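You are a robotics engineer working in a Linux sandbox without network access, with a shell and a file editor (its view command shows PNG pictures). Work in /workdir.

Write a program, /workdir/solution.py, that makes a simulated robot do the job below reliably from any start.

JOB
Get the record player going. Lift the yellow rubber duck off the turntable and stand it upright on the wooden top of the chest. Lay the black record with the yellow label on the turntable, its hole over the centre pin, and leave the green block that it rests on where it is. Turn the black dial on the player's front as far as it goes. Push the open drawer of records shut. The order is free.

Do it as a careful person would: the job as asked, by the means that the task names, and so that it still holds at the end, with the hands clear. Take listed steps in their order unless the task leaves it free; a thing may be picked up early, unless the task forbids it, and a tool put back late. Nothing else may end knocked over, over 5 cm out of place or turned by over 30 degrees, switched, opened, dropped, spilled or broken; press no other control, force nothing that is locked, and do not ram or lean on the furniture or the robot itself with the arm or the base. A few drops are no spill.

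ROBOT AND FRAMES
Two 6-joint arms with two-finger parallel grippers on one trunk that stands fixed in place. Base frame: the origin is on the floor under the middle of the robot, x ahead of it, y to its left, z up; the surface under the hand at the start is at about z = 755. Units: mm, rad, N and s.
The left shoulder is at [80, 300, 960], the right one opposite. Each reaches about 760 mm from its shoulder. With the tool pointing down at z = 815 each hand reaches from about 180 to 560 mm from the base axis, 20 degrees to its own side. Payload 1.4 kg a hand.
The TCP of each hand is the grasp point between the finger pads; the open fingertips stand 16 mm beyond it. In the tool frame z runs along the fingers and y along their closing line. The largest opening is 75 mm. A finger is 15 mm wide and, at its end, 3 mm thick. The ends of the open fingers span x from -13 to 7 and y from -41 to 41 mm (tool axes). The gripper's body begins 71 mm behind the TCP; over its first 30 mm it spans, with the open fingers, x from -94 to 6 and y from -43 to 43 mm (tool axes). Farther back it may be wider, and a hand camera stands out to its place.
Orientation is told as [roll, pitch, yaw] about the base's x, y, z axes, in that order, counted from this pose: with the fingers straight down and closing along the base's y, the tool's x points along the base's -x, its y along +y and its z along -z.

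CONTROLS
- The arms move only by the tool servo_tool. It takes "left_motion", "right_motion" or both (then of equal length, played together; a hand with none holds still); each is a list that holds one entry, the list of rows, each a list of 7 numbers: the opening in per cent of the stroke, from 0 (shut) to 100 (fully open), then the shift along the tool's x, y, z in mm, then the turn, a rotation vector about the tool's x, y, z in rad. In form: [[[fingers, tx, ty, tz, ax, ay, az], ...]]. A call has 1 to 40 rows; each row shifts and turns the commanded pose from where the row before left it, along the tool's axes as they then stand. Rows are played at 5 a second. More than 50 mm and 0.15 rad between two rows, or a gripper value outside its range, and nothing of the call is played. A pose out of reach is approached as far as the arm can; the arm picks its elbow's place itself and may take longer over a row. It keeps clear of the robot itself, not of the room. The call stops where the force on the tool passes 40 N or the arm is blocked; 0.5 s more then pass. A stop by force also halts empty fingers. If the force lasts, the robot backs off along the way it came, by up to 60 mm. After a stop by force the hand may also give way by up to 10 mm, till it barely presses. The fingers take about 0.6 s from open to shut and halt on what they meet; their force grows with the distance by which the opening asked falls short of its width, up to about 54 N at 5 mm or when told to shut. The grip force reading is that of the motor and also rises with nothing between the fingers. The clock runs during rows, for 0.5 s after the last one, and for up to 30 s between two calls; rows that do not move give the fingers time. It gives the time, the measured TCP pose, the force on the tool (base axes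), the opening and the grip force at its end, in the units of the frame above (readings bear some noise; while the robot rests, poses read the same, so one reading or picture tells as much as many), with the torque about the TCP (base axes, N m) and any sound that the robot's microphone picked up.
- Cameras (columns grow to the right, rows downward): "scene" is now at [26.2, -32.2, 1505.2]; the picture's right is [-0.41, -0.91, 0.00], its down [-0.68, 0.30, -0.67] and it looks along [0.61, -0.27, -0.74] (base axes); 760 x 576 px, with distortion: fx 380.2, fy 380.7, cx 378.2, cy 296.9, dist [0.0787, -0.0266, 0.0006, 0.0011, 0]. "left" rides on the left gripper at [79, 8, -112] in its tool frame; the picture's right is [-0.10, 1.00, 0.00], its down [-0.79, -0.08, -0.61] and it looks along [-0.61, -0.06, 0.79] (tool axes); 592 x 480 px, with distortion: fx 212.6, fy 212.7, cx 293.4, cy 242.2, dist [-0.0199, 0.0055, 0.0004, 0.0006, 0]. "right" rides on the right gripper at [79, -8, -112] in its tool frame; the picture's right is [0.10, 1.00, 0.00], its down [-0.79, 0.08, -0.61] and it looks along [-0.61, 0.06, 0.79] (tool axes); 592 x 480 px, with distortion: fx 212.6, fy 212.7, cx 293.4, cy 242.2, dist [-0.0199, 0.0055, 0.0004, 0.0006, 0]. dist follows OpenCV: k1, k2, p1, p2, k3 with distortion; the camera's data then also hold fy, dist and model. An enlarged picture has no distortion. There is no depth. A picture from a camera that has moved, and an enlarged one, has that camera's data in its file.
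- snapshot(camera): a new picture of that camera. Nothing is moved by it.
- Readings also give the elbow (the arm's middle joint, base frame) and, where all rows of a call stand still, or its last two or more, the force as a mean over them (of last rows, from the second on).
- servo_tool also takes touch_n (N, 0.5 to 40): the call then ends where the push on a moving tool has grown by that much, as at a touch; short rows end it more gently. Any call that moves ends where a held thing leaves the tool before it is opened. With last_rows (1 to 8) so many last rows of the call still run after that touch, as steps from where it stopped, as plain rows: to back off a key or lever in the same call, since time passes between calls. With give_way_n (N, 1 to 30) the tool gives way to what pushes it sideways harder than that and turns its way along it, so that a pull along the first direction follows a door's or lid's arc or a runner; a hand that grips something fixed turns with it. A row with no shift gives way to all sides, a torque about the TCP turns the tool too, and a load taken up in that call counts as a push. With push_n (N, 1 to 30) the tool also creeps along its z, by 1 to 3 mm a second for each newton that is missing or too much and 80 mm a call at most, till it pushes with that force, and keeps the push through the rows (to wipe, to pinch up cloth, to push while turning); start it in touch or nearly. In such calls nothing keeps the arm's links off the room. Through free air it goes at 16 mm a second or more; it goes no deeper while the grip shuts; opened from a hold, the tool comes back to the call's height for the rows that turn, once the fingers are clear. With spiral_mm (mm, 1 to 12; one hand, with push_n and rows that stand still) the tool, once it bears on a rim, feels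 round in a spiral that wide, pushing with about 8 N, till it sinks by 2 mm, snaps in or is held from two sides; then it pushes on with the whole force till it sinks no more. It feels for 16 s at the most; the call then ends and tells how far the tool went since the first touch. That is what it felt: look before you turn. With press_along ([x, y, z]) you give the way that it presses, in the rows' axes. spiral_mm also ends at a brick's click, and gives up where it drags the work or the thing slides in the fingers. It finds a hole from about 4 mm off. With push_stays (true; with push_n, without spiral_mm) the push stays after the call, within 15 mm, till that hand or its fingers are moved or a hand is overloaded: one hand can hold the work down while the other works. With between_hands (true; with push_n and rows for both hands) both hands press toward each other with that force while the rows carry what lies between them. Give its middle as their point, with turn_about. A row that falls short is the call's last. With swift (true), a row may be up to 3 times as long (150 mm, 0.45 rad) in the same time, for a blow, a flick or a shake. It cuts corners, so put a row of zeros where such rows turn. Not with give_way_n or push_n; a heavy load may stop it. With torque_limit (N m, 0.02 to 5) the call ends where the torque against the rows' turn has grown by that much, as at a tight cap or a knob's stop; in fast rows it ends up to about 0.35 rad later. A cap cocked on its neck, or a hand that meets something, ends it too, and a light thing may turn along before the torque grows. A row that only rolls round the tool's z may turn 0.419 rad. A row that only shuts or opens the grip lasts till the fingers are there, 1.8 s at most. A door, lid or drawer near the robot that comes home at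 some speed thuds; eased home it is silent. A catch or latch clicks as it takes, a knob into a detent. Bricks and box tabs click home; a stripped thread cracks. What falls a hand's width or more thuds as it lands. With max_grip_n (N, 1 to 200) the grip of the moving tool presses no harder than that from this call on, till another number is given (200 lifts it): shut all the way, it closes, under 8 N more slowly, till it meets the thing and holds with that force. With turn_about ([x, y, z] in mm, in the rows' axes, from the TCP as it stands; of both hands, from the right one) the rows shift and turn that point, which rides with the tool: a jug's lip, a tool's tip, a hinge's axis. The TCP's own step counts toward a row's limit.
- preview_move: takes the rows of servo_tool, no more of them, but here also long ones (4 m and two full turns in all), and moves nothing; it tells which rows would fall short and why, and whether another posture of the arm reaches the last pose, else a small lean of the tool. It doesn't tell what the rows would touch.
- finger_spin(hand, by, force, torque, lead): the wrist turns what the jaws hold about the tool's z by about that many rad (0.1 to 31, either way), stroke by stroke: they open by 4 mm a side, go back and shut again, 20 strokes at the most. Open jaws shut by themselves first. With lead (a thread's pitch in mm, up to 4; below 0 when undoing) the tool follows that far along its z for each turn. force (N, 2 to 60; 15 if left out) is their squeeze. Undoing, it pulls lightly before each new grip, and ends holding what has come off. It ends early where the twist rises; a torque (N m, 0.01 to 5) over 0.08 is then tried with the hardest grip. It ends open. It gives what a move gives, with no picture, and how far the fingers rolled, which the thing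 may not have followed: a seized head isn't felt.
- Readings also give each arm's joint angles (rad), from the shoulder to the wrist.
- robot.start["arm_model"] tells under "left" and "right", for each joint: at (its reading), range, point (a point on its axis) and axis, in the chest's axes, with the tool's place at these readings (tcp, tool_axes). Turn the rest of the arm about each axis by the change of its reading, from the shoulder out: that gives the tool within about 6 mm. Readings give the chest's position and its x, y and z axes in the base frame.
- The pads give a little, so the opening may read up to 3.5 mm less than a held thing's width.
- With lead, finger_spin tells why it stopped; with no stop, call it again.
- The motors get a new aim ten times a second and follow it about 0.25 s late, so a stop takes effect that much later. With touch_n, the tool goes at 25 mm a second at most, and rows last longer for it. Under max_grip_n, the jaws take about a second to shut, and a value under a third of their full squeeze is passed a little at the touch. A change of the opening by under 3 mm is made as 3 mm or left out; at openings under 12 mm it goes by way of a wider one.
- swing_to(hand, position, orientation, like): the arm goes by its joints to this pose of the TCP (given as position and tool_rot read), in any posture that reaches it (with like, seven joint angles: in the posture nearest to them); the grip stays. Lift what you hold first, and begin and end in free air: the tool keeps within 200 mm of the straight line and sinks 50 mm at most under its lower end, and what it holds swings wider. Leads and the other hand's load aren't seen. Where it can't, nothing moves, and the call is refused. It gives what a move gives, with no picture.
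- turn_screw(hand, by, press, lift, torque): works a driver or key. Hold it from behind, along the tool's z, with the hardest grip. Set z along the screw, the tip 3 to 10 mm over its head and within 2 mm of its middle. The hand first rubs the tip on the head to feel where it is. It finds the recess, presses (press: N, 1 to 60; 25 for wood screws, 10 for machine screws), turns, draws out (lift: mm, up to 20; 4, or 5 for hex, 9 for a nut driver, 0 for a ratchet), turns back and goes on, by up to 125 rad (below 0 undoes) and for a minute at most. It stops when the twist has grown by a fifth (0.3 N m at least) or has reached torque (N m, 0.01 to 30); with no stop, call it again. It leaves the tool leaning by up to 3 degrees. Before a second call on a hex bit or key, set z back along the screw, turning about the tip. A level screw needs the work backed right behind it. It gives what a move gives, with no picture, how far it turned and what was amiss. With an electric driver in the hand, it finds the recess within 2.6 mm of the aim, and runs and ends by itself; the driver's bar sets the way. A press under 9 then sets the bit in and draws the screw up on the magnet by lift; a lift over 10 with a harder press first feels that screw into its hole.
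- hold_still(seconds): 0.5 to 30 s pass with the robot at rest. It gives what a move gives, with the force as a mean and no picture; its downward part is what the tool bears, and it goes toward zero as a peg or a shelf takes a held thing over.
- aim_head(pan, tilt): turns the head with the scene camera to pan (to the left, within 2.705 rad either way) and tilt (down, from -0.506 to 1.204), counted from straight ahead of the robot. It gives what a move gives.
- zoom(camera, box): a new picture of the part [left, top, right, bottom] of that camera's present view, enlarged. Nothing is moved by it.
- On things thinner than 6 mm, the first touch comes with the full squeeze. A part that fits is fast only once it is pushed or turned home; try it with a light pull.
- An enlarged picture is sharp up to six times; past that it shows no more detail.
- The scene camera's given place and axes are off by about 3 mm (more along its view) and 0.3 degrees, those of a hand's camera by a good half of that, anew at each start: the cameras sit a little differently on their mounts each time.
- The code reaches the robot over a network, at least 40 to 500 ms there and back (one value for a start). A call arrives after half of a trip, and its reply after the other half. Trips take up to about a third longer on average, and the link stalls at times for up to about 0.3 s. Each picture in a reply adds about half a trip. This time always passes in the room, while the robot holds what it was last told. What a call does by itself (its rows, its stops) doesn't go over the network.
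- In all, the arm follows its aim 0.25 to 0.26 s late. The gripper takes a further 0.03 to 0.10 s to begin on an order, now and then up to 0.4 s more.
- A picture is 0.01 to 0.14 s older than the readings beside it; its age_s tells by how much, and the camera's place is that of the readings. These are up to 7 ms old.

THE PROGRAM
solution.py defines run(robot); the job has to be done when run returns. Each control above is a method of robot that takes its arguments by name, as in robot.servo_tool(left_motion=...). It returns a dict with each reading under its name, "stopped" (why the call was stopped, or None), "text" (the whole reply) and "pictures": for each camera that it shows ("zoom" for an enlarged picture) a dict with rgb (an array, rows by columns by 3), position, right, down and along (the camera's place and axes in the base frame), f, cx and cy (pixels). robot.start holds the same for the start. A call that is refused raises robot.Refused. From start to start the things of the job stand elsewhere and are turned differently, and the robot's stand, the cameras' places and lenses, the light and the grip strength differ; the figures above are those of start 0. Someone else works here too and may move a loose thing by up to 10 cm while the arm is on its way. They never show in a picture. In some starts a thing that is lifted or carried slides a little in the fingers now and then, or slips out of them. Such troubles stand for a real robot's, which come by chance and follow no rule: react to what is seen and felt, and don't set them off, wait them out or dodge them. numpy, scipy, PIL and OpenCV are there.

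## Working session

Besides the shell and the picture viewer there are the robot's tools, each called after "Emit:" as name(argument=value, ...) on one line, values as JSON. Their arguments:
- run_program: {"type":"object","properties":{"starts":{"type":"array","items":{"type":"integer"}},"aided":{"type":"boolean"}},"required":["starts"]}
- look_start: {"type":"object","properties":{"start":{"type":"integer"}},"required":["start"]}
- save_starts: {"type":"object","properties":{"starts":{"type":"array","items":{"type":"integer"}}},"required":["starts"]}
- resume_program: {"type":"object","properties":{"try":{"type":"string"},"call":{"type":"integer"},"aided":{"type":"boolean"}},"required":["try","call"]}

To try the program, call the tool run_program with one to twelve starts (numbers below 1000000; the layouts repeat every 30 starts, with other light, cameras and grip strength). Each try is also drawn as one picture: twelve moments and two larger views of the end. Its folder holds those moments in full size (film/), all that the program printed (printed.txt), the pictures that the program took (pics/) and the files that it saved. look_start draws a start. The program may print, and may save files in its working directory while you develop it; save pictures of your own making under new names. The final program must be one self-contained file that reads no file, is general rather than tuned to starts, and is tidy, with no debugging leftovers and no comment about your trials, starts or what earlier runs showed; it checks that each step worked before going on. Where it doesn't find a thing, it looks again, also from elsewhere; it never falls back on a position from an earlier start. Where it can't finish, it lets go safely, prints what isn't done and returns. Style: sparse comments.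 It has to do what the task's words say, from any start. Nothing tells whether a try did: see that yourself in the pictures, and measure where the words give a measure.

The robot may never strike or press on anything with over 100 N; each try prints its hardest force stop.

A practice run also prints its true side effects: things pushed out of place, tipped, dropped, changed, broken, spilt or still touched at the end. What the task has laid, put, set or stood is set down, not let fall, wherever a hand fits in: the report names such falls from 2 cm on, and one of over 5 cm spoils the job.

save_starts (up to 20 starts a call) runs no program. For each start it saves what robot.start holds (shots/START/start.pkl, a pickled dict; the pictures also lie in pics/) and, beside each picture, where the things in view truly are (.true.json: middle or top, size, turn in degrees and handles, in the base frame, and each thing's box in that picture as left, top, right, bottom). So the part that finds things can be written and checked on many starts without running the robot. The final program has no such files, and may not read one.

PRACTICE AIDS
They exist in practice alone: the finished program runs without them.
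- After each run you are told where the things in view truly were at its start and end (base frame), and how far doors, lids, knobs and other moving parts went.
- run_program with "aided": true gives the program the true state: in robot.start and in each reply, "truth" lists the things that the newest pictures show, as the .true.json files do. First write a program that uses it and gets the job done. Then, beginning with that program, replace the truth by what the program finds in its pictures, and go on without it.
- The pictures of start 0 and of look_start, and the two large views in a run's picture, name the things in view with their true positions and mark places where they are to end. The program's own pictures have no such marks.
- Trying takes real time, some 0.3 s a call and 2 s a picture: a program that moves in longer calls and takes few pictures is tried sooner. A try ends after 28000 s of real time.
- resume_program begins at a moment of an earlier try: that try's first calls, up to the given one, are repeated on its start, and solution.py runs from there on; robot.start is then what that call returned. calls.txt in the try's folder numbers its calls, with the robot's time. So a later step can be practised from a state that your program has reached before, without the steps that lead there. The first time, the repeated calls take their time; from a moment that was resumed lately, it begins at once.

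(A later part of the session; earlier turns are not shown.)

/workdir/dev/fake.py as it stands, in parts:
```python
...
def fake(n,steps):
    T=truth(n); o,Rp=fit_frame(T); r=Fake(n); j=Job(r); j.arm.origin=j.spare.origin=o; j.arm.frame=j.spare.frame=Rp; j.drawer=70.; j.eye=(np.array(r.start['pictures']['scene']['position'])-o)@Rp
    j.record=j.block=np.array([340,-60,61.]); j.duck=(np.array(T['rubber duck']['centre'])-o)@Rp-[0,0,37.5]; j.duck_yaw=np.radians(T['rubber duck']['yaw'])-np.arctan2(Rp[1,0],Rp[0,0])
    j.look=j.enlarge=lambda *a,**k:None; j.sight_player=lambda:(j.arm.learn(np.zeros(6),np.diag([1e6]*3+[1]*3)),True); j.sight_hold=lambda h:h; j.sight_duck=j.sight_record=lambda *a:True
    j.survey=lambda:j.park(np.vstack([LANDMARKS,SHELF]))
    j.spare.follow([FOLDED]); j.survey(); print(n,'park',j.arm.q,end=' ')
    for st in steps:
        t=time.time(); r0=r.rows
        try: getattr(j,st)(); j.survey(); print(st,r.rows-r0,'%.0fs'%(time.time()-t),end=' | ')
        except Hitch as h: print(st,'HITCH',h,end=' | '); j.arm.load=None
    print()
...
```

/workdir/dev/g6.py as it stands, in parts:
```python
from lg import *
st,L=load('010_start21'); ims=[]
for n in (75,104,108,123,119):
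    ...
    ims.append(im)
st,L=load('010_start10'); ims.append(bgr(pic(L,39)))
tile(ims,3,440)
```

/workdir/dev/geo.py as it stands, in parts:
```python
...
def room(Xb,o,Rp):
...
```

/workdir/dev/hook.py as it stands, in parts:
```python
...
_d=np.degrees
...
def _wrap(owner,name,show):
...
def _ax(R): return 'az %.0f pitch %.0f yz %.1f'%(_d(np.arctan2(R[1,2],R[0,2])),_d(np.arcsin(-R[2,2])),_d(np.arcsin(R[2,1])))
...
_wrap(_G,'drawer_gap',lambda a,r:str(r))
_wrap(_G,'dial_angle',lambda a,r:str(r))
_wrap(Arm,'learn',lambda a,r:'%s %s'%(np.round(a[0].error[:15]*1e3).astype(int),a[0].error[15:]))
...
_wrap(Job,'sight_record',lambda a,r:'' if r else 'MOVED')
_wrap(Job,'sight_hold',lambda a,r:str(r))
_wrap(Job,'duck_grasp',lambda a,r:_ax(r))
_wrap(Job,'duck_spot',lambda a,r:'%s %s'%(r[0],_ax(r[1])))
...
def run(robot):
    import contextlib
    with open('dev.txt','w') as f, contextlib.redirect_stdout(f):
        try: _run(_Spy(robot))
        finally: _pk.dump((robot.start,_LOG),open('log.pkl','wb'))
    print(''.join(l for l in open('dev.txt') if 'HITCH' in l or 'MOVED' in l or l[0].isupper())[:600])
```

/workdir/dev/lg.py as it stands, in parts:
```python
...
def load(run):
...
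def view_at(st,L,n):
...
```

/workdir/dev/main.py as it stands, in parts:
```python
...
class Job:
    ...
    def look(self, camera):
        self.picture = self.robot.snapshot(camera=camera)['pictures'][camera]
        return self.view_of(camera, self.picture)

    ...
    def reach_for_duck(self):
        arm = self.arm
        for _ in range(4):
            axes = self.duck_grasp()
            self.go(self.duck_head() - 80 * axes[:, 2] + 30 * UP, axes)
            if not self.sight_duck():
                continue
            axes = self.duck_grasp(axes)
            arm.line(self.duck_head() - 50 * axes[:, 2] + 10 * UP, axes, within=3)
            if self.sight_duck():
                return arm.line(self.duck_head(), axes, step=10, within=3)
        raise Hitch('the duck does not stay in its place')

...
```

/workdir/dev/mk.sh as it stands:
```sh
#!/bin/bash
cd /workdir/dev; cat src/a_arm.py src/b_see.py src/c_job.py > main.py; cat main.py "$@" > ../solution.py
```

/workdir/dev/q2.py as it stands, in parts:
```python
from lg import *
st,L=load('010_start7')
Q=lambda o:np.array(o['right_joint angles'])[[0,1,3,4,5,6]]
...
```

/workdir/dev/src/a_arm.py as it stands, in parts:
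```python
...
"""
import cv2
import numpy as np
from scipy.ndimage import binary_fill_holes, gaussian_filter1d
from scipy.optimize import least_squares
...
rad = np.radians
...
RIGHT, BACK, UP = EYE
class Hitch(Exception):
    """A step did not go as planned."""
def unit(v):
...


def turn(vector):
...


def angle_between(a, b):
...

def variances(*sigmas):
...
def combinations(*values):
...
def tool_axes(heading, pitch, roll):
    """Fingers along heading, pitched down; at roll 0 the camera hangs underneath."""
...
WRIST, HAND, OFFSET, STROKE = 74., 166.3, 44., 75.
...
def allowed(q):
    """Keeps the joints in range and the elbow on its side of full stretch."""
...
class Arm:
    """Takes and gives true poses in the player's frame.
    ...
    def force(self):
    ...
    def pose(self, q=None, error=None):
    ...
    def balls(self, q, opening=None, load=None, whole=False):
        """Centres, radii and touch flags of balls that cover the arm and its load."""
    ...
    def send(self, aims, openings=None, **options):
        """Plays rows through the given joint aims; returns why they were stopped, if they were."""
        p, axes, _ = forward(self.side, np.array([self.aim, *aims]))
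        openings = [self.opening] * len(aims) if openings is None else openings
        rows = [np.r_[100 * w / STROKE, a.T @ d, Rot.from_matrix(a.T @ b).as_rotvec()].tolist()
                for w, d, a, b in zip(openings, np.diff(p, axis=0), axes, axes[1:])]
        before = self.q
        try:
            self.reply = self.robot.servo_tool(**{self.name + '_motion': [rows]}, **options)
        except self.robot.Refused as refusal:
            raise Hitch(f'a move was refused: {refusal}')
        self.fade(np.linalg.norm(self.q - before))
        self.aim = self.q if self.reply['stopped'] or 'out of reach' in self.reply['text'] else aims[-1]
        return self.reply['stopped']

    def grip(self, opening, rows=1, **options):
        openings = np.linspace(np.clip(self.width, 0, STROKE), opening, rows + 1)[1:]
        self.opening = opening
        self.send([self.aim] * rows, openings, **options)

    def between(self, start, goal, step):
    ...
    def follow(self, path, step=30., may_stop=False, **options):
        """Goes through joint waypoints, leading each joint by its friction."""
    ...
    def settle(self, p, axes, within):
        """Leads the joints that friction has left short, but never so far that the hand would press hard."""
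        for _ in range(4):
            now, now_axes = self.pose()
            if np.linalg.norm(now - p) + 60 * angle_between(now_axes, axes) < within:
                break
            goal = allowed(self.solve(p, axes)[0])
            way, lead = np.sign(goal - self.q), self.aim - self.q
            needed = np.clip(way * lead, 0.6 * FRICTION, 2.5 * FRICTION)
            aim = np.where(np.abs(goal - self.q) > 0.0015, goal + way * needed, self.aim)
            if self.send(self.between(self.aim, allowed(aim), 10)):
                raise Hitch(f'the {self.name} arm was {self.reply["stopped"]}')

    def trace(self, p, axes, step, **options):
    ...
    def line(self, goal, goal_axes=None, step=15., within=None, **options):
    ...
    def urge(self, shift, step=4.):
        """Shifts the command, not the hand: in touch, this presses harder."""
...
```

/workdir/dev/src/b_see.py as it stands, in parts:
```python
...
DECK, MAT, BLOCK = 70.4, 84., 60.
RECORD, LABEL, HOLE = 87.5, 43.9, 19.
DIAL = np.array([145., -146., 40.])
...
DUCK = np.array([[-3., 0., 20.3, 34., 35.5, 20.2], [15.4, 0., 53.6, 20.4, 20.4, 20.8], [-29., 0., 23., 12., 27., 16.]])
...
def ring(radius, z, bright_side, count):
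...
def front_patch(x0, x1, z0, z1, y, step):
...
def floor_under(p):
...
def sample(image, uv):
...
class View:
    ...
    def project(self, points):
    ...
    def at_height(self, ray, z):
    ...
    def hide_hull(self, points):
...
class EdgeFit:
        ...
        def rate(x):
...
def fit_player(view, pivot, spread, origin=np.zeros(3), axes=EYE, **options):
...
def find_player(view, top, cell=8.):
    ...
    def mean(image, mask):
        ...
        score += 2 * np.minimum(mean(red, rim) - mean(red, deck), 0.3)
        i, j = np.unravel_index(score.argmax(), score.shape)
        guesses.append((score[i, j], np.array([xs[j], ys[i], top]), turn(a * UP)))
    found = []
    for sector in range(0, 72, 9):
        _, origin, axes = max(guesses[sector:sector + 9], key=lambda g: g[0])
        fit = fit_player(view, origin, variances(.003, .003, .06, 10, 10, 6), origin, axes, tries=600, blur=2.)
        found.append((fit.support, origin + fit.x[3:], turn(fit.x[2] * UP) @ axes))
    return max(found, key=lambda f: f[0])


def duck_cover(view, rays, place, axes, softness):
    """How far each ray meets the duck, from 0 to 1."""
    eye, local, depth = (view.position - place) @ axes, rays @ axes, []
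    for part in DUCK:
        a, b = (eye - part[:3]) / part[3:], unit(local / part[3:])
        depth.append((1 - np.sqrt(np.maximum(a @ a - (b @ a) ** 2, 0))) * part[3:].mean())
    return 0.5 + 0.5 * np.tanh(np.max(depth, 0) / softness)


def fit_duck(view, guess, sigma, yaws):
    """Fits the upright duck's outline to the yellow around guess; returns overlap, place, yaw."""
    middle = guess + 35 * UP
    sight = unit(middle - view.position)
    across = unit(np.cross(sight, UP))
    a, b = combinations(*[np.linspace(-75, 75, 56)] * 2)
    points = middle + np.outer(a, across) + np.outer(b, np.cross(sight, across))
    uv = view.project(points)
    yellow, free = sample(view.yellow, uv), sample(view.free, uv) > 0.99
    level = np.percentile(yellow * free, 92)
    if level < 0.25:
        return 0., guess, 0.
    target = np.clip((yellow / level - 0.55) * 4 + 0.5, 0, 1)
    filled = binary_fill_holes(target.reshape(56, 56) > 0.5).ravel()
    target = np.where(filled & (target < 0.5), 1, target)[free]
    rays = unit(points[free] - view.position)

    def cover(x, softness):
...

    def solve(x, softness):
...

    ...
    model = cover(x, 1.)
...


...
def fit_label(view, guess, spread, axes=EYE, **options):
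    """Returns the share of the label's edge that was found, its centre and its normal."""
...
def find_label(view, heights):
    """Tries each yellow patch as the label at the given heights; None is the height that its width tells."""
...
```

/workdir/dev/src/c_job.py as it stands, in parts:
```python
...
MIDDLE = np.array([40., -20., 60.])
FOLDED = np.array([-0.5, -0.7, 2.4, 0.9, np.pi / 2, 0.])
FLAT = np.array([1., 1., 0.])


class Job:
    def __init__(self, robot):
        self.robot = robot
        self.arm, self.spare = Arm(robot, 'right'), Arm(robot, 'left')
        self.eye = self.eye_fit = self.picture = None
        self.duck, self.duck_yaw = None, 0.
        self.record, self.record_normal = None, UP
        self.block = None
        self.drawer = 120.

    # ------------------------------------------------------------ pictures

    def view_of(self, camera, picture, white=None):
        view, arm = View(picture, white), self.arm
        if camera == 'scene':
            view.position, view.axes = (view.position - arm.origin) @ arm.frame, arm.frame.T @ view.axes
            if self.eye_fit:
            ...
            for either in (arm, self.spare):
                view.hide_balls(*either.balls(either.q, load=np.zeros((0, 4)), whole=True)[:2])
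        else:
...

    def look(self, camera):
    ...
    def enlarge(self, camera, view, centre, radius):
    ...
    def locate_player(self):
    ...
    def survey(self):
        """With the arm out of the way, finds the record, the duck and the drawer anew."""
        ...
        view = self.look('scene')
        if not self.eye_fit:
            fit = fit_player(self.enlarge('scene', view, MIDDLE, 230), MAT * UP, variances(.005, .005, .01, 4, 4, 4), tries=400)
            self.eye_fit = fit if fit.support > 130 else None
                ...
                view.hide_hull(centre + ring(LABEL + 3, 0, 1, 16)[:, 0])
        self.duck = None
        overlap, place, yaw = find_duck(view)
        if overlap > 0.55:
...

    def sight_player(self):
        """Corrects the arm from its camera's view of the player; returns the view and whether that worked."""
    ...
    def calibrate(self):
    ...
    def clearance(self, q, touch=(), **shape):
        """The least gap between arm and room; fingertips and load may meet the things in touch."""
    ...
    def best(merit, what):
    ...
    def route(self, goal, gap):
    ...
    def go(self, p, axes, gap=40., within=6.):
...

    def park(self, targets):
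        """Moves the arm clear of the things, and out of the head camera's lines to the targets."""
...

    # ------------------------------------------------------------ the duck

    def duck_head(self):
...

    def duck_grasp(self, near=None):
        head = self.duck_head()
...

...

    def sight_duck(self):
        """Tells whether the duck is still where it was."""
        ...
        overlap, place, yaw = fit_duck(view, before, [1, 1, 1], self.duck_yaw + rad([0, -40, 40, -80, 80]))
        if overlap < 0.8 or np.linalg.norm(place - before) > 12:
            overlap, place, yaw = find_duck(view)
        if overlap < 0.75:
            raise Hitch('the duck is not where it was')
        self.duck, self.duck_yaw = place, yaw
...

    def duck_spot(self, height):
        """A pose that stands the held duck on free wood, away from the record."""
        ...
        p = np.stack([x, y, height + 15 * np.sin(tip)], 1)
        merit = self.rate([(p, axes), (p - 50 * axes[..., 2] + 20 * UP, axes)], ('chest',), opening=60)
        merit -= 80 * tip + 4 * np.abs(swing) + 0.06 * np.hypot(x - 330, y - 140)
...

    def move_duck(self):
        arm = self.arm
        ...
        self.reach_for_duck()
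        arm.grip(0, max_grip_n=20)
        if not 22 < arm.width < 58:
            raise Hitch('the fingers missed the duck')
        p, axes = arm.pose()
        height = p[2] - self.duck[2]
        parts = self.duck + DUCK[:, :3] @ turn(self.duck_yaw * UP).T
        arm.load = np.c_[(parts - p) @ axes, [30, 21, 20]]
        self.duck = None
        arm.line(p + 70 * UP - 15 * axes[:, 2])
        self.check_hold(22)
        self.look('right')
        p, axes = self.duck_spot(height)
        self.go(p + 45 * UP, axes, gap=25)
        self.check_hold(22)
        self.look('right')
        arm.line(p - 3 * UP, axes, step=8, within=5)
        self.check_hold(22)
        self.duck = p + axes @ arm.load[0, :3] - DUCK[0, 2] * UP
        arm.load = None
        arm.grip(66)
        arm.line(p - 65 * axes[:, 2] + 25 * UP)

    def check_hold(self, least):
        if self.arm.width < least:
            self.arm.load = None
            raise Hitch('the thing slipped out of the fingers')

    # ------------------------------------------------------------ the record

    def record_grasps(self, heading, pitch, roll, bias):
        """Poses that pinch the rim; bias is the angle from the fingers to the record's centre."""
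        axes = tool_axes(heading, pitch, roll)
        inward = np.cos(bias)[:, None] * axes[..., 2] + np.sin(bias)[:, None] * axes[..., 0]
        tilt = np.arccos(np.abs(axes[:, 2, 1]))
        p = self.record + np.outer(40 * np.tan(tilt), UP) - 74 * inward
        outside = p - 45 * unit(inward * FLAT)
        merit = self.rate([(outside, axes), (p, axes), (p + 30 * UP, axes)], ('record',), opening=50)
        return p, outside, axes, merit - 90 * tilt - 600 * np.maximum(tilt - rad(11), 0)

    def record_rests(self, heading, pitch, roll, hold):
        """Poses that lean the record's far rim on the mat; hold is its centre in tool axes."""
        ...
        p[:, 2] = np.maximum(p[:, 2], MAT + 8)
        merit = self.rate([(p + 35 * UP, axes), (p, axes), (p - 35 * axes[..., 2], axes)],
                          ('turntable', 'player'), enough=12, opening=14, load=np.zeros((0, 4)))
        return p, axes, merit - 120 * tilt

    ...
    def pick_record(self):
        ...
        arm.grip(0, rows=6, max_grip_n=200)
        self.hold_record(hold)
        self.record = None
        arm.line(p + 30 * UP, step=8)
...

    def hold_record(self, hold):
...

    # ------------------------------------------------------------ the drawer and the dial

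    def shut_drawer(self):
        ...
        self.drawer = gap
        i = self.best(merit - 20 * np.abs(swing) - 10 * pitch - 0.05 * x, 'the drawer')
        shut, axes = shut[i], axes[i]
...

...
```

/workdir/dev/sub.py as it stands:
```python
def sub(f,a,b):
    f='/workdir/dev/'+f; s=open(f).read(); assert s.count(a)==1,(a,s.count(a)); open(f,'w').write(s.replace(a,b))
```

View /workdir/dev/t.jpg

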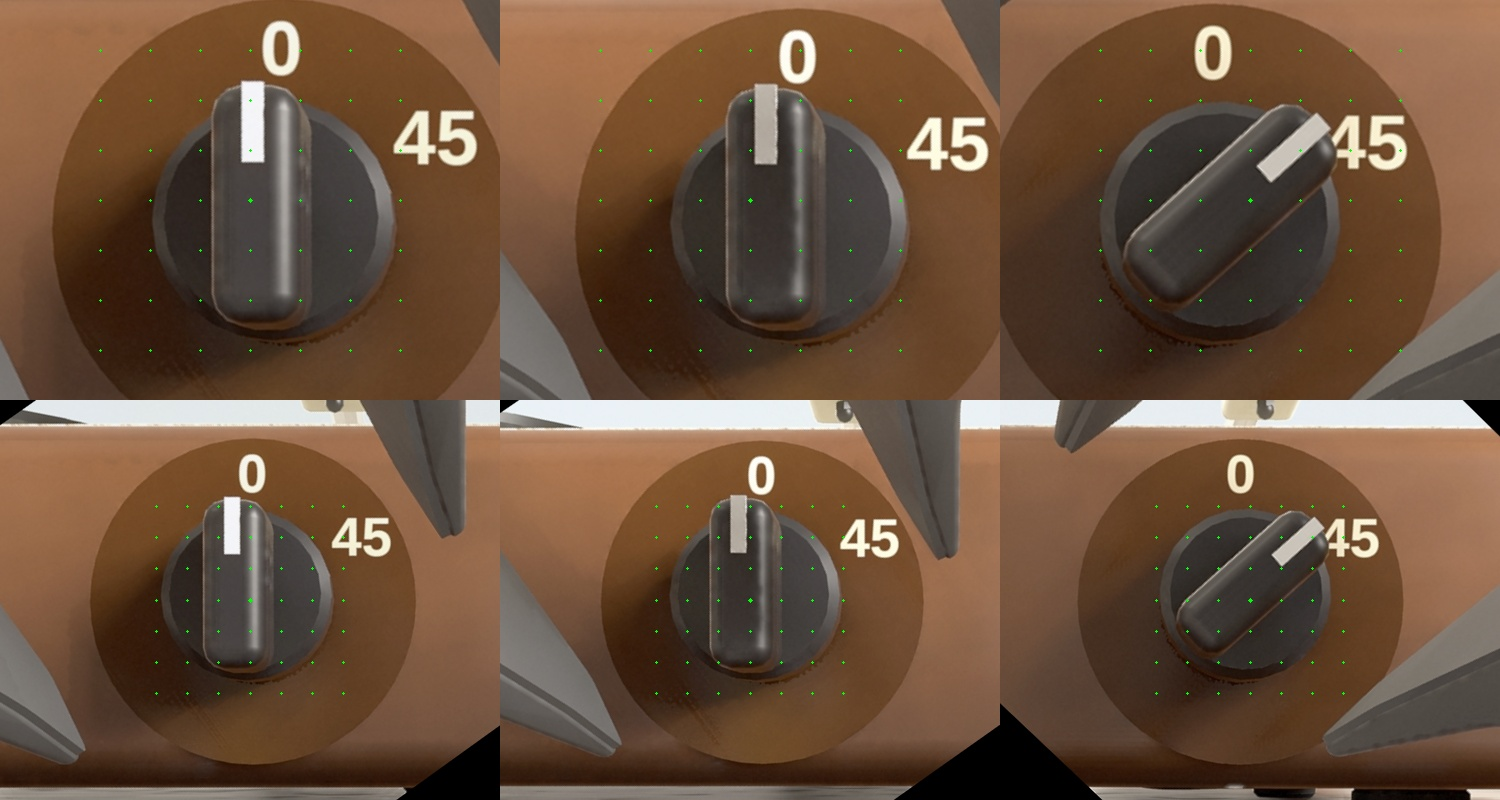

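```bash
cd /workdir/dev; python - <<'E'
from sub import sub
f='src/a_arm.py'
sub(f,"""        self.aim = self.q if self.reply['stopped'] or 'out of reach' in self.reply['text'] else aims[-1]
        return self.reply['stopped']

    def grip(self, opening, rows=1, **options):
        openings = np.linspace(np.clip(self.width, 0, STROKE), opening, rows + 1)[1:]
        self.opening = opening
        self.send([self.aim] * rows, openings, **options)
""","""        stopped = self.reply['stopped']
        self.aim = self.q if stopped else aims[-1]
        if not stopped and 'out of reach' in self.reply['text']:
            stopped = 'short of its pose'
            self.anchor()
        return stopped

    def anchor(self):
        \"\"\"Rows are relative, so a command that has gone astray is set to the pose that is read.\"\"\"
        self.aim = self.q
        position, orientation, like = ([float(v) for v in self.reply[f'{self.name}_{key}']]
                                       for key in ('position', 'tool_rot', 'joint angles'))
        with suppress(self.robot.Refused):
            self.reply = self.robot.swing_to(hand=self.name, position=position, orientation=orientation, like=like)

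    def grip(self, opening, rows=1, **options):
        self.opening = opening
        for count in (rows, rows, 1):
            openings = np.linspace(np.clip(self.width, 0, STROKE), opening, count + 1)[1:]
            if not self.send([self.aim] * count, openings, **options):
                break
""")
sub(f,"import cv2\n","from collections import Counter\nfrom contextlib import suppress\n\nimport cv2\n")
sub(f,"""            if self.send(self.between(self.aim, allowed(aim), 10)):
                raise Hitch(f'the {self.name} arm was {self.reply["stopped"]}')
""","""            stopped = self.send(self.between(self.aim, allowed(aim), 10))
            if stopped:
                raise Hitch(f'the {self.name} arm was {stopped}')
        if np.linalg.norm(self.pose()[0] - p) > within + 7:
            self.anchor()
            raise Hitch(f'the {self.name} hand did not get to its place')
""")
f='src/b_see.py'
sub(f,"""    filled = binary_fill_holes(target.reshape(56, 56) > 0.5).ravel()
    target = np.where(filled & (target < 0.5), 1, target)[free]
""","""    light = sample(view.grey, uv)
    glare = light >= np.percentile(light[target > 0.5], 60)
    body = np.pad((target > 0.5).reshape(56, 56), 12)
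    body |= binary_closing(body, np.ones((3, 3)), 8) & np.pad(glare.reshape(56, 56), 12)
    body |= np.pad((glare & (yellow > 0.3 * level)).reshape(56, 56), 12)
    filled = binary_fill_holes(body)[12:-12, 12:-12].ravel()
    target = np.where(filled & (target < 0.5), 1, target)[free]
""")
sub('src/a_arm.py',"import binary_fill_holes","import binary_closing, binary_fill_holes")
sub(f,"""    return max(found, key=lambda f: f[0])



def drawer_gap""","""    return max(found, key=lambda f: f[0])


def dial_angle(view):
    \"\"\"The turn of the dial, told by the white mark on its wing; None where the mark is not seen.\"\"\"
    face = DIAL - 11 * BACK
    scale = view.focal[0] / np.linalg.norm(face - view.position)
    image = cv2.GaussianBlur(np.log(view.grey + 15), (0, 0), 0.35 * scale)
    mark = front_patch(-1.1, 1.1, 4, 12.2, 0, 1)

    def match(angles, xs, zs):
        angle, x, z = combinations(angles, xs, zs)
        axes, origin = np.swapaxes(turn(np.outer(angle, BACK)), 1, 2), face + np.stack([x, 0 * x, z], 1)[:, None]
        inside, outside = (sample(image, view.project(origin + (mark[:, 0] + s * mark[:, 2]) @ axes)) for s in (.4, -.4))
        score = np.tanh(3 * (inside - outside)).mean(1) + (inside - outside).mean(1)
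        return [values[score.argmax()] for values in (score, angle, x, z)]

    _, angle, x, z = match(rad(np.arange(-12, 79, 3)), *[np.linspace(-5, 5, 26)] * 2)
    fine = np.linspace(-1, 1, 21)
    score, angle, _, _ = match(angle + rad(5) * fine, x + 0.8 * fine, z + 0.8 * fine)
    return angle if score > 0.9 else None


def drawer_gap""")
E
./mk.sh; cat > q3.py <<'E'
from lg import *
import time
src=open('main.py').read().replace("return angle if score > 0.9 else None","return score,d(angle)"); exec(src)
for r,ns in (('010_start21',(104,108,123,130)),('010_start7',(121,128,149))):
  st,L=load(r)
  for n in ns:
    j,v=view_at(st,L,n); t=time.time(); print(n,dial_angle(v),time.time()-t)
for r in ('010_start10','010_start7','010_start21'):
  st,L=load(r)
  for n,l in enumerate(L,1):
    if l[0]=='snapshot' and 'sight_duck' in l[3]:
        j,v=view_at(st,L,n); print(r,n,fit_duck(v,j.duck,[1,1,1],j.duck_yaw+rad([0,-40,40])),j.duck,j.duck_yaw)
E
python q3.py
```

```text
104 (np.float32(1.9866374), np.float64(0.0)) 0.1092386245727539
108 (np.float32(1.8586862), np.float64(0.5000000000000004)) 0.08308601379394531
123 (np.float32(1.9387906), np.float64(47.5)) 0.10473060607910156
130 (np.float32(1.0076652), np.float64(47.5)) 0.10025787353515625
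121 (np.float32(0.1628013), np.float64(77.0)) 0.09539198875427246
128 (np.float32(0.16012996), np.float64(73.99999999999999)) 0.09270930290222168
149 (np.float32(0.89784884), np.float64(78.5)) 0.09912610054016113
010_start10 39 (np.float64(0.8550809226195011), array([  0.7, -38.1,  85.4]), np.float64(3.549774666247943)) [  3.3 -37.4  84.9] 3.827224349298985
010_start7 44 (np.float64(0.8813180779900568), array([ 39.9, -14.1,  82.5]), np.float64(-1.221646660302591)) [40.  -9.8 84.8] -0.29421608684028067
010_start7 46 (np.float64(0.8974432593357552), array([ 39.8, -13.2,  85. ]), np.float64(-1.1265950291172766)) [ 40.  -12.   84.8] -1.2002561256114281
010_start21 34 (np.float64(0.9067409258997873), array([-18.9, -30.2,  85.8]), np.float64(2.994858540359379)) [-20.4 -30.   85.5] 3.0165368522658893
010_start21 36 (np.float64(0.9149610254407621), array([-17.8, -31. ,  85.9]), np.float64(3.0061239214015214)) [-19.1 -31.   85.8] 3.0023101432204413
```

```bash
cd /workdir/dev; python - <<'E'
from sub import sub
sub('src/b_see.py',"score > 0.9 else","score > 1.15 else")
f='src/c_job.py'
s=open(f).read()
def between(a,b,new):
    global s
    i=s.index(a); k=s.index(b,i) if b else len(s); s=s[:i]+new+s[k:]
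between("FLAT =","    # ------------------------------------------------------------ pictures",'''FLAT = np.array([1., 1., 0.])
NO_LOAD = np.zeros((0, 4))
DIAL_STOP = rad(60)
LEAST_WIDTH = {'duck': 22., 'record': 0.45}


class Job:
    def __init__(self, robot):
        self.robot = robot
        self.arm, self.spare = Arm(robot, 'right'), Arm(robot, 'left')
        self.eye = self.eye_fit = self.picture = None
        self.duck, self.duck_yaw = None, 0.
        self.record, self.record_normal = None, UP
        self.block = None
        self.drawer, self.dial = 120., 0.
        self.held = self.hold = None

''')
s=s.replace("load=np.zeros((0, 4))","load=NO_LOAD")
between("        if not self.eye_fit:\n            fit = fit_player","        self.duck = None\n        overlap",'''        close = self.enlarge('scene', view, MIDDLE, 230)
        if self.eye_fit:
            fit = fit_player(close, MAT * UP, variances(1e-5, 1e-5, .03, 8, 8, .01), tries=400)
            for arm in (self.arm, self.spare) if fit.support > 130 else ():
                arm.origin, arm.frame = arm.origin + arm.frame @ fit.x[3:], arm.frame @ turn(fit.x[2] * UP)
        else:
            fit = fit_player(close, MAT * UP, variances(.005, .005, .01, 4, 4, 4), tries=400)
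            self.eye_fit = fit if fit.support > 130 else None
        view = self.view_of('scene', self.picture)
        self.record = None
        share, centre, _ = find_label(view, (BLOCK + 1, MAT + 1, 1))
        if share > 0.4:
            close = self.enlarge('scene', view, centre, 75)
            share, centre, normal = find_label(close, (None, centre[2]))
            if share > 0.55 and floor_under(centre) == MAT:
                guess = close.at_height(centre - close.position, MAT + 1)
                share, centre, normal = fit_label(close, guess, variances(.05, .05, .001, 4, 4, .01), tries=300)
            if share > 0.5:
                self.record, self.record_normal = centre, normal
                view.hide_hull(centre + ring(LABEL + 3, 0, 1, 16)[:, 0])
''')
between("    def park(","    # ------------------------------------------------------------ the duck",'''    def sight_gaps(self, q, targets):
        """How far the head camera's lines to the targets pass beside the arm."""
        centres, radii, _ = self.arm.balls(q, load=NO_LOAD, whole=True)
        ahead = centres - self.eye
        along = ahead @ np.swapaxes(unit(targets - self.eye), -1, -2)
        return (np.sqrt(np.maximum((ahead ** 2).sum(-1, keepdims=True) - along ** 2, 0)) - radii[:, None]).min(-2)

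    def park(self, targets):
        """Moves the arm clear of the things, and out of the head camera's lines to the targets."""
        arm = self.arm
        base, lean, elbow, pitch = combinations(np.arange(-2., 1.1, 0.25), np.arange(-1.2, 0.5, 0.3),
                                                np.arange(1.6, 2.9, 0.3), [0., 0.6, 1.2])
        q = np.vstack([arm.q, np.stack([base, lean, elbow, pitch, 0 * base + np.pi / 2, 0 * base], 1)])
        centres = arm.balls(q, whole=True)[0]
        spread = np.linalg.norm((centres - arm.shoulder)[..., :2], axis=-1).max(1)
        strays = (spread > 380) & (centres[..., 0].max(1) > 680)
        merit = np.clip(self.sight_gaps(q, targets), -10, 25).sum(1) + 4 * np.minimum(self.clearance(q), 70)
        goal = q[np.argmax(merit - 500 * strays - 6 * np.abs(q - arm.q).sum(1))]
        if np.abs(goal - arm.q).max() > 0.05:
            arm.follow(self.route(goal, 50))

    def back_off(self):
        """Draws the hand straight out of a tight place."""
        arm = self.arm
        if self.clearance(arm.q) > 20:
            return
        p, axes = arm.pose()
        ways = unit(np.array([-axes[:, 2], 0.5 * UP - axes[:, 2], UP - 0.5 * axes[:, 2], UP, -BACK, UP - BACK]))
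        q = allowed(arm.solve(p + np.multiply.outer([12, 25, 45], ways), axes)[0])
        arm.follow(q[:, self.clearance(q).sum(0).argmax()], step=12)

    def check_hold(self):
        if self.held and self.arm.width < LEAST_WIDTH[self.held]:
            lost, self.held, self.arm.load = self.held, None, None
            raise Hitch(f'the {lost} slipped out of the fingers')

''')
between("    def duck_grasp(","    def sight_duck",'''    def duck_grasps(self):
        head = self.duck_head()
        out = head - self.arm.shoulder
        swing, pitch, roll = combinations(rad(np.arange(-48, 49, 4)), rad(np.arange(8, 72, 3)), rad(np.arange(-42, 43, 6)))
        axes = tool_axes(np.arctan2(out[1], out[0]) + swing, pitch, roll)
        beak = np.abs(axes[:, :, 1] @ turn(self.duck_yaw * UP)[:, 0])
        merit = self.rate([(head - 50 * axes[..., 2], axes), (head, axes)], ('head', 'duck'), opening=STROKE)
        merit -= 14 * np.abs(roll) + 25 * np.abs(pitch - rad(50)) + 5 * np.abs(swing) + 70 * np.maximum(beak - 0.75, 0)
        return axes, merit

    def wheel_duck(self):
        """Turns the platter with the fingertips, so that the duck rides towards the robot."""
        arm, duck, yaw = self.arm, self.duck, self.duck_yaw
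        near, at = (np.arctan2(p[1], p[0]) for p in (arm.shoulder, self.duck_head()))
        sweep = np.clip((near - at + np.pi) % (2 * np.pi) - np.pi, -rad(75), rad(75))
        first, swing, pitch, roll = combinations(near + rad(np.arange(-90, 91, 10)), rad(np.arange(-30, 31, 10)),
                                                 rad(np.arange(25, 71, 5)), rad(np.arange(-90, 91, 30)))
        axes = tool_axes(near + np.pi + swing, pitch, roll)

        def poses(done, height, i=slice(None)):
            a = first[i] + done * sweep
            return np.stack([78 * np.cos(a), 78 * np.sin(a), 0 * a + MAT + height], -1) - 16 * axes[i, :, 2], axes[i]

        merits = []
        for done in (1, 0.5, 0):
            self.duck, self.duck_yaw = turn(done * sweep * UP) @ duck, yaw + done * sweep
            merits.append(self.rate([poses(done, 40), poses(done, -10)], ('turntable', 'player'), 20, opening=0))
        i = self.best(np.min(merits, 0) - 3 * np.abs(roll) - 3 * np.abs(swing) + 10 * pitch, 'the platter')
        arm.grip(0, max_grip_n=20)
        self.go(*poses(0, 45, i), gap=30)
        self.sight_player()
        arm.line(*poses(0, 10, i), within=3)
        arm.line(*poses(0, -10, i), step=5)
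        p, axes_now = poses(np.linspace(0.1, 1, 10), -10, i)
        arm.trace(p, axes_now, step=6)
        arm.line(*poses(1, 50, i), step=8)

    def reach_for_duck(self):
        arm = self.arm
        for _ in range(4):
            choice, merit = self.duck_grasps()
            axes = choice[self.best(merit, 'the duck')]
            self.go(self.duck_head() - 80 * axes[:, 2] + 30 * UP, axes)
            if not self.sight_duck():
                continue
            choice, merit = self.duck_grasps()
            axes = choice[self.best(merit - 40 * angle_between(axes, choice), 'the duck')]
            arm.line(self.duck_head() - 50 * axes[:, 2] + 10 * UP, axes, within=3)
            if self.sight_duck():
                return arm.line(self.duck_head(), axes, step=10, within=3)
        raise Hitch('the duck does not stay in its place')

''')
s=s.replace("if overlap < 0.8 or np","if overlap < 0.75 or np").replace("        if overlap < 0.75:\n            raise","        if overlap < 0.68:\n            raise")
between("    def move_duck(","    # ------------------------------------------------------------ the record",'''    def pick_duck(self):
        arm = self.arm
        for _ in range(3):
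            if self.duck is None or floor_under(self.duck) < MAT or self.duck_grasps()[1].max() > 5:
                break
            self.wheel_duck()
            self.survey()
        if self.duck is None:
            raise Hitch('the duck is not in sight')
        arm.grip(STROKE)
        self.reach_for_duck()
        arm.grip(0, max_grip_n=20)
        if not LEAST_WIDTH['duck'] < arm.width < 60:
            raise Hitch('the fingers missed the duck')
        p, axes = arm.pose()
        parts = self.duck + DUCK[:, :3] @ turn(self.duck_yaw * UP).T
        arm.load = np.c_[(parts - p) @ axes, [30, 21, 20]]
        self.held, self.hold, self.duck = 'duck', ((self.duck - p) @ axes, UP @ axes), None
        arm.line(p + 45 * UP - 10 * axes[:, 2])

    def move_duck(self):
        arm = self.arm
        if not self.held:
            self.pick_duck()
        self.check_hold()
        p, axes = self.duck_spot()
        self.go(p + 40 * UP, axes, gap=22)
        self.check_hold()
        arm.line(p + 8 * UP, axes, step=8, within=4)
        arm.line(p - 5 * UP, axes, step=4)
        self.check_hold()
        self.held, self.duck, arm.load = None, p + axes @ self.hold[0], None
        arm.grip(66, rows=3)
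        arm.line(p - 65 * axes[:, 2] + 25 * UP)

''')
between("    def duck_spot(","        merit = self.rate([(p, axes), (p - 50",'''    def duck_spot(self):
        """A pose that stands the held duck on free wood, away from the record."""
        (foot, up), axes = self.hold, self.arm.pose()[1]
        axes = turn(np.cross(axes @ up, UP)) @ axes
        x, y, swing, tip = combinations(np.arange(290, 590, 30), np.arange(-90, 181, 30),
                                        rad(np.arange(-120, 121, 10)), rad([0, 4, 8, 12]))
        axes = turn(np.outer(swing, UP)) @ turn(np.outer(tip, unit(np.cross(UP, axes[:, 2])))) @ axes
        p = np.stack([x, y, 15 * np.sin(tip) - foot @ up], 1)
''')
s=s.replace("""        merit = self.rate([(p + 35 * UP, axes), (p, axes), (p - 35 * axes[..., 2], axes)],
                          ('turntable', 'player'), enough=12, opening=14, load=NO_LOAD)
""","""        merit = self.rate([(p + 35 * UP, axes), (p, axes), (p + 45 * unit(p * FLAT), axes)],
                          ('turntable', 'player'), enough=12, opening=30, load=NO_LOAD)
""")
between("        self.hold_record(hold)\n","    # ------------------------------------------------------------ the drawer",'''        arm.load = np.c_[hold + ring(RECORD - 2, 0, 1, 16)[:, 0, [0, 2, 1]], np.full(16, 4)]
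        self.held, self.hold, self.record = 'record', hold, None
        self.check_hold()
        arm.line(p + 30 * UP, step=8)
        arm.line(p + 70 * UP)

    def show_record(self, p, axes):
        """Carries the record to where the head camera sees its label, as near to this pose as can be."""
        x, y, z, swing = combinations(np.arange(0, 361, 30), np.arange(-60, 91, 30), [0, 40, 80], rad(np.arange(-45, 76, 15)))
        centre = p + axes @ self.hold + np.stack([x, y, z], 1)
        turned = turn(np.outer(swing, UP)) @ axes
        places = centre - turned @ self.hold
        q = self.arm.solve(places, turned)[0]
        seen = np.clip(self.sight_gaps(q, centre[:, None] + ring(LABEL, 0, 1, 8)[:, 0]), -10, 10).sum(1)
        merit = self.rate([(places, turned)]) + 0.6 * (seen - 80) - 15 * np.linalg.norm(q - self.arm.solve(p, axes)[0], axis=1)
        i = self.best(merit, 'the turntable')
        self.go(places[i], turned[i], gap=25)

    def sight_hold(self):
        """Corrects the held record's centre, in tool axes, by the head camera."""
        self.check_hold()
        self.sight_player()
        p, axes = self.arm.pose()
        guess, normal = p + axes @ self.hold, axes[:, 1] * np.sign(axes[2, 1])
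        view = self.enlarge('scene', self.look('scene'), guess, 90)
        share, centre, _ = fit_label(view, guess, variances(.02, .02, .001, 10, 10, 1), turn(np.cross(UP, normal)))
        if share > 0.35:
            self.hold = (centre - p) @ axes

    def place_record(self):
        arm = self.arm
        side = np.pi / 2 * np.sign(arm.pose()[1][2, 1])
        heading, pitch, lean = combinations(rad(np.arange(20, 240, 2)), rad(np.arange(2, 14, 1.)), rad([-4, -2, 0, 2, 4]))
        p, axes, merit = self.record_rests(heading, pitch, side + lean, self.hold)
        i = self.best(merit, 'the turntable')
        self.show_record(p[i] + 50 * UP, axes[i])
        self.sight_hold()
        p, axes, merit = self.record_rests(heading, pitch, side + lean, self.hold)
        i = self.best(merit - 30 * np.abs(heading - heading[i]), 'the turntable')
        self.go(p[i] + 50 * UP, axes[i], gap=25)
        arm.line(p[i] + 20 * UP, axes[i], within=3)
        self.sight_hold()
        p, axes, _ = (part[0] for part in self.record_rests(heading[[i]], pitch[[i]], side + lean[[i]], self.hold))
        p = p + self.offset
        arm.line(p + 10 * UP, axes, step=5, within=2)
        arm.line(p, axes, step=4, within=3)
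        p, axes = arm.pose()
        self.held, arm.load = None, None
        arm.grip(np.clip(2 * (p[2] + 16 * axes[2, 2] - MAT - 5), 14, 44), rows=6)
        self.look('right')
        away = -unit(axes @ self.hold * FLAT)
        arm.line(p + 45 * away, axes, step=6)
        self.record = (MAT + 1) * UP
        arm.line(p + 55 * away + 40 * UP, axes)

    def lay_record(self):
        if not self.held:
            if self.record is None:
                raise Hitch('the record is not in sight')
            if floor_under(self.record) == MAT:
                return self.seat_record()
            self.pick_record()
        self.place_record()

    def seat_record(self):
        raise Hitch('not seated')

''')
between("        arm.grip(0, max_grip_n=20)\n        self.go(before[i]",None,'''        arm.grip(0, max_grip_n=20)
        self.go(before[i], axes)
        stopped = arm.line(shut - 8 * BACK, axes, step=8, may_stop=True)
        left = []
        while not stopped and len(left) < 26 and arm.force[1] > -34:
            off = shut - arm.pose()[0]
            left.append(off[1])
            if len(left) > 3 and left[-1] < 8 and left[-4] - left[-1] < 4:
                break
            stopped = arm.urge(np.clip(0.5 * off[1], 5, 14) * BACK + 0.2 * off * [1, 0, 1])
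        self.drawer = 10 + max(shut[1] - arm.pose()[0][1], 0)
        arm.line(shut - (50 + self.drawer) * BACK, axes)

    def sight_dial(self):
        angle = dial_angle(self.enlarge('right', self.sight_player()[0], DIAL, 40))
        self.dial = self.dial if angle is None else angle
        return self.dial_turned()

    def turn_dial(self):
        """One stroke: all the way and a little past the stop, or part of it where the wrist has no room."""
        arm = self.arm
        need, tilts = DIAL_STOP + rad(16) - self.dial, rad(np.arange(-60, 61, 7.5))
        sweep, roll, first, last = combinations(sorted({need, min(need, rad(42))}),
                                                self.dial + rad(np.arange(-180, 180, 10)), tilts, tilts)

        def poses(done, back=0., i=slice(None)):
            tilt = first[i] + done * (last[i] - first[i])
            axes = turn(np.multiply.outer(roll[i] + done * sweep[i], BACK)) @ tool_axes(np.pi / 2, tilt, 0)
            return DIAL + (5 - back) * BACK - axes @ [-1, 0, 9], axes

        def merits():
            stages = [poses(0, 45)] + [poses(done) for done in np.linspace(0, 1, 5)] + [poses(1, 35)]
            merit = self.rate(stages, ('dial', 'player'), 18, opening=40) - 30 * (need - sweep)
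            return merit - 25 * np.abs(last - first) - 15 * (first ** 2 + last ** 2) - 14 * np.abs(np.sin(roll - roll[0]))

        i = self.best(merits(), 'the dial')
        arm.grip(46)
        self.go(*poses(0, 50, i))
        self.sight_player()
        i = self.best(merits() - 30 * angle_between(poses(0, 0, i)[1], poses(0)[1]), 'the dial')
        arm.line(*poses(0, 32, i), within=3)
        if self.sight_dial():
            return
        arm.line(*poses(0, 24, i), step=6, within=2)
        arm.line(*poses(0, 2, i), step=6, within=3)
        arm.urge(4 * BACK)
        arm.grip(0, max_grip_n=25)
        for k in range(4):
            arm.trace(*poses((k + np.linspace(0.2, 1, 5)) / 4, -3, i), step=12, may_stop=True)
        arm.grip(44, rows=3)
        arm.line(*poses(1, 40, i), step=8)
        self.sight_dial()

    # ------------------------------------------------------------ the whole

    def drawer_shut(self):
        return self.drawer <= 4

    def duck_placed(self):
        return self.duck is not None and floor_under(self.duck) == 0

    def record_seated(self):
        return self.record is not None and np.hypot(*self.record[:2]) < 3.5 and self.record_normal[2] > np.cos(rad(2.5))

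    def dial_turned(self):
        return self.dial > DIAL_STOP - rad(2.5)

    def open_steps(self):
        steps = [(self.shut_drawer, self.drawer_shut, 'the drawer is not shut'),
                 (self.move_duck, self.duck_placed, 'the duck does not stand on the chest'),
                 (self.lay_record, self.record_seated, 'the record is not on the pin'),
                 (self.turn_dial, self.dial_turned, 'the dial is not at its stop')]
        return {step: complaint for step, done, complaint in steps if not done()}

    def next_step(self, tries):
        """The record needs a bare platter, and the dial, which sets it spinning, comes last."""
        if self.held:
            steps = [self.move_duck if self.held == 'duck' else self.lay_record]
        else:
            steps = list(self.open_steps())
        barred = []
        if self.duck is not None and floor_under(self.duck) == MAT:
            barred = [self.lay_record, self.turn_dial]
        return next((step for step in steps if tries[step] < self.limit and step not in barred), None)

    def recover(self):
        arm = self.arm
        with suppress(Hitch):
            self.check_hold()
        with suppress(Hitch):
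            if not self.held and arm.opening == 0 and arm.width > 0.5:
                arm.grip(min(arm.width + 25, STROKE), rows=3)
            self.back_off()

    def work(self):
        self.locate_player()
        self.survey()
        self.block = self.record
        self.calibrate()
        tries = Counter()
        while step := self.next_step(tries):
            tries[step] += 1
            for action in (step, self.survey):
                try:
                    if action == step or not self.held:
                        action()
                except Hitch as hitch:
                    print(f'Hitch: {hitch}.')
                    self.recover()


def run(robot):
    job = Job(robot)
    try:
        job.work()
    except Hitch as hitch:
        print(f'Stopped: {hitch}.')
    complaints = job.open_steps().values()
    print('Not done: ' + '; '.join(complaints) + '.' if complaints else 'Done.')
''')
s=s.replace("- 10 * pitch - 0.05 * x, 'the drawer')","- 10 * pitch - 0.05 * x + 0.05 * z, 'the drawer')")
open(f,'w').write(s)
sub('hook.py',"_wrap(Job,'duck_grasp',lambda a,r:_ax(r))","_wrap(Job,'duck_grasps',lambda a,r:'%.0f'%r[1].max())\n_wrap(Arm,'anchor',lambda a,r:str(np.round((a[0].q-a[0].aim)*1e3)))\nJob.offset=np.zeros(3); Job.limit=3")
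sub('hook.py',"_wrap(Job,'sight_hold',lambda a,r:str(r))","_wrap(Job,'sight_hold',lambda a,r:str(a[0].hold))")
sub('hook.py',"_wrap(_G,'dial_angle',lambda a,r:str(r))","_wrap(_G,'dial_angle',lambda a,r:str(r and _d(r)))")
sub('hook.py',"    print(''.join(l for l in open('dev.txt') if 'HITCH' in l or 'MOVED' in l or l[0].isupper())[:600])","    print(''.join(l for l in open('dev.txt') if 'MOVED' in l or l[0].isupper())[:600])")
sub('fake.py',"j.sight_hold=lambda h:h;","j.sight_hold=lambda:0; j.offset=0; j.sight_dial=lambda:False;")
E
cat > x1.py <<'E'
_cal=Job.calibrate
def _c(s):
    _cal(s); a=s.arm; p,R=a.pose()
    a.aim=a.aim+0.03; a.anchor(); print(a.reply['text'][-300:]); 
    for k in range(2): a.line(p+(30-60*k)*UP,R); print('lead',np.round((a.aim-a.q)*1e3))
Job.calibrate=_c
E
./mk.sh hook.py x1.py; timeout 500 python fake.py 0 9 18 21 7
```

```text
0 park [-0.3  0.3  1.9  1.2  1.6  0. ] calibrate 101 1s | [55]shut_drawer 170 2s | [-3][-3][-3][-38][-38][18]move_duck 366 6s | [31][19][13][29][13]lay_record 153 7s | [27][27]turn_dial 162 4s | 
9 park [-0.5  0.3  1.6  1.2  1.6  0. ] calibrate 95 1s | [54]shut_drawer 147 2s | [20][20][20][-inf]move_duck HITCH there is no way to reach the duck | [27][14][14][31][14]lay_record 129 7s | [26][26]turn_dial 124 3s | 
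18 park [ 0.  -0.6  1.6 -0.   1.6  0. ] calibrate 118 1s | [58]shut_drawer 208 1s | [32][32][33]move_duck 134 7s | [-10][-11][9][15][9]lay_record 234 5s | [16][16]turn_dial 166 2s | 
21 park [ 0.3 -0.6  1.6 -0.   1.6  0. ] calibrate 115 1s | [58]shut_drawer 194 1s | [35][35][34]move_duck 146 6s | [15][6][14][19][14]lay_record 208 7s | [21][21]turn_dial 140 2s | 
7 park [-0.3  0.3  1.9  1.2  1.6  0. ] calibrate 61 1s | [49]shut_drawer 140 1s | [19][19][29]move_duck 84 3s | [27][15][14][30][14]lay_record 136 7s | [15][15]turn_dial 133 2s | 
```

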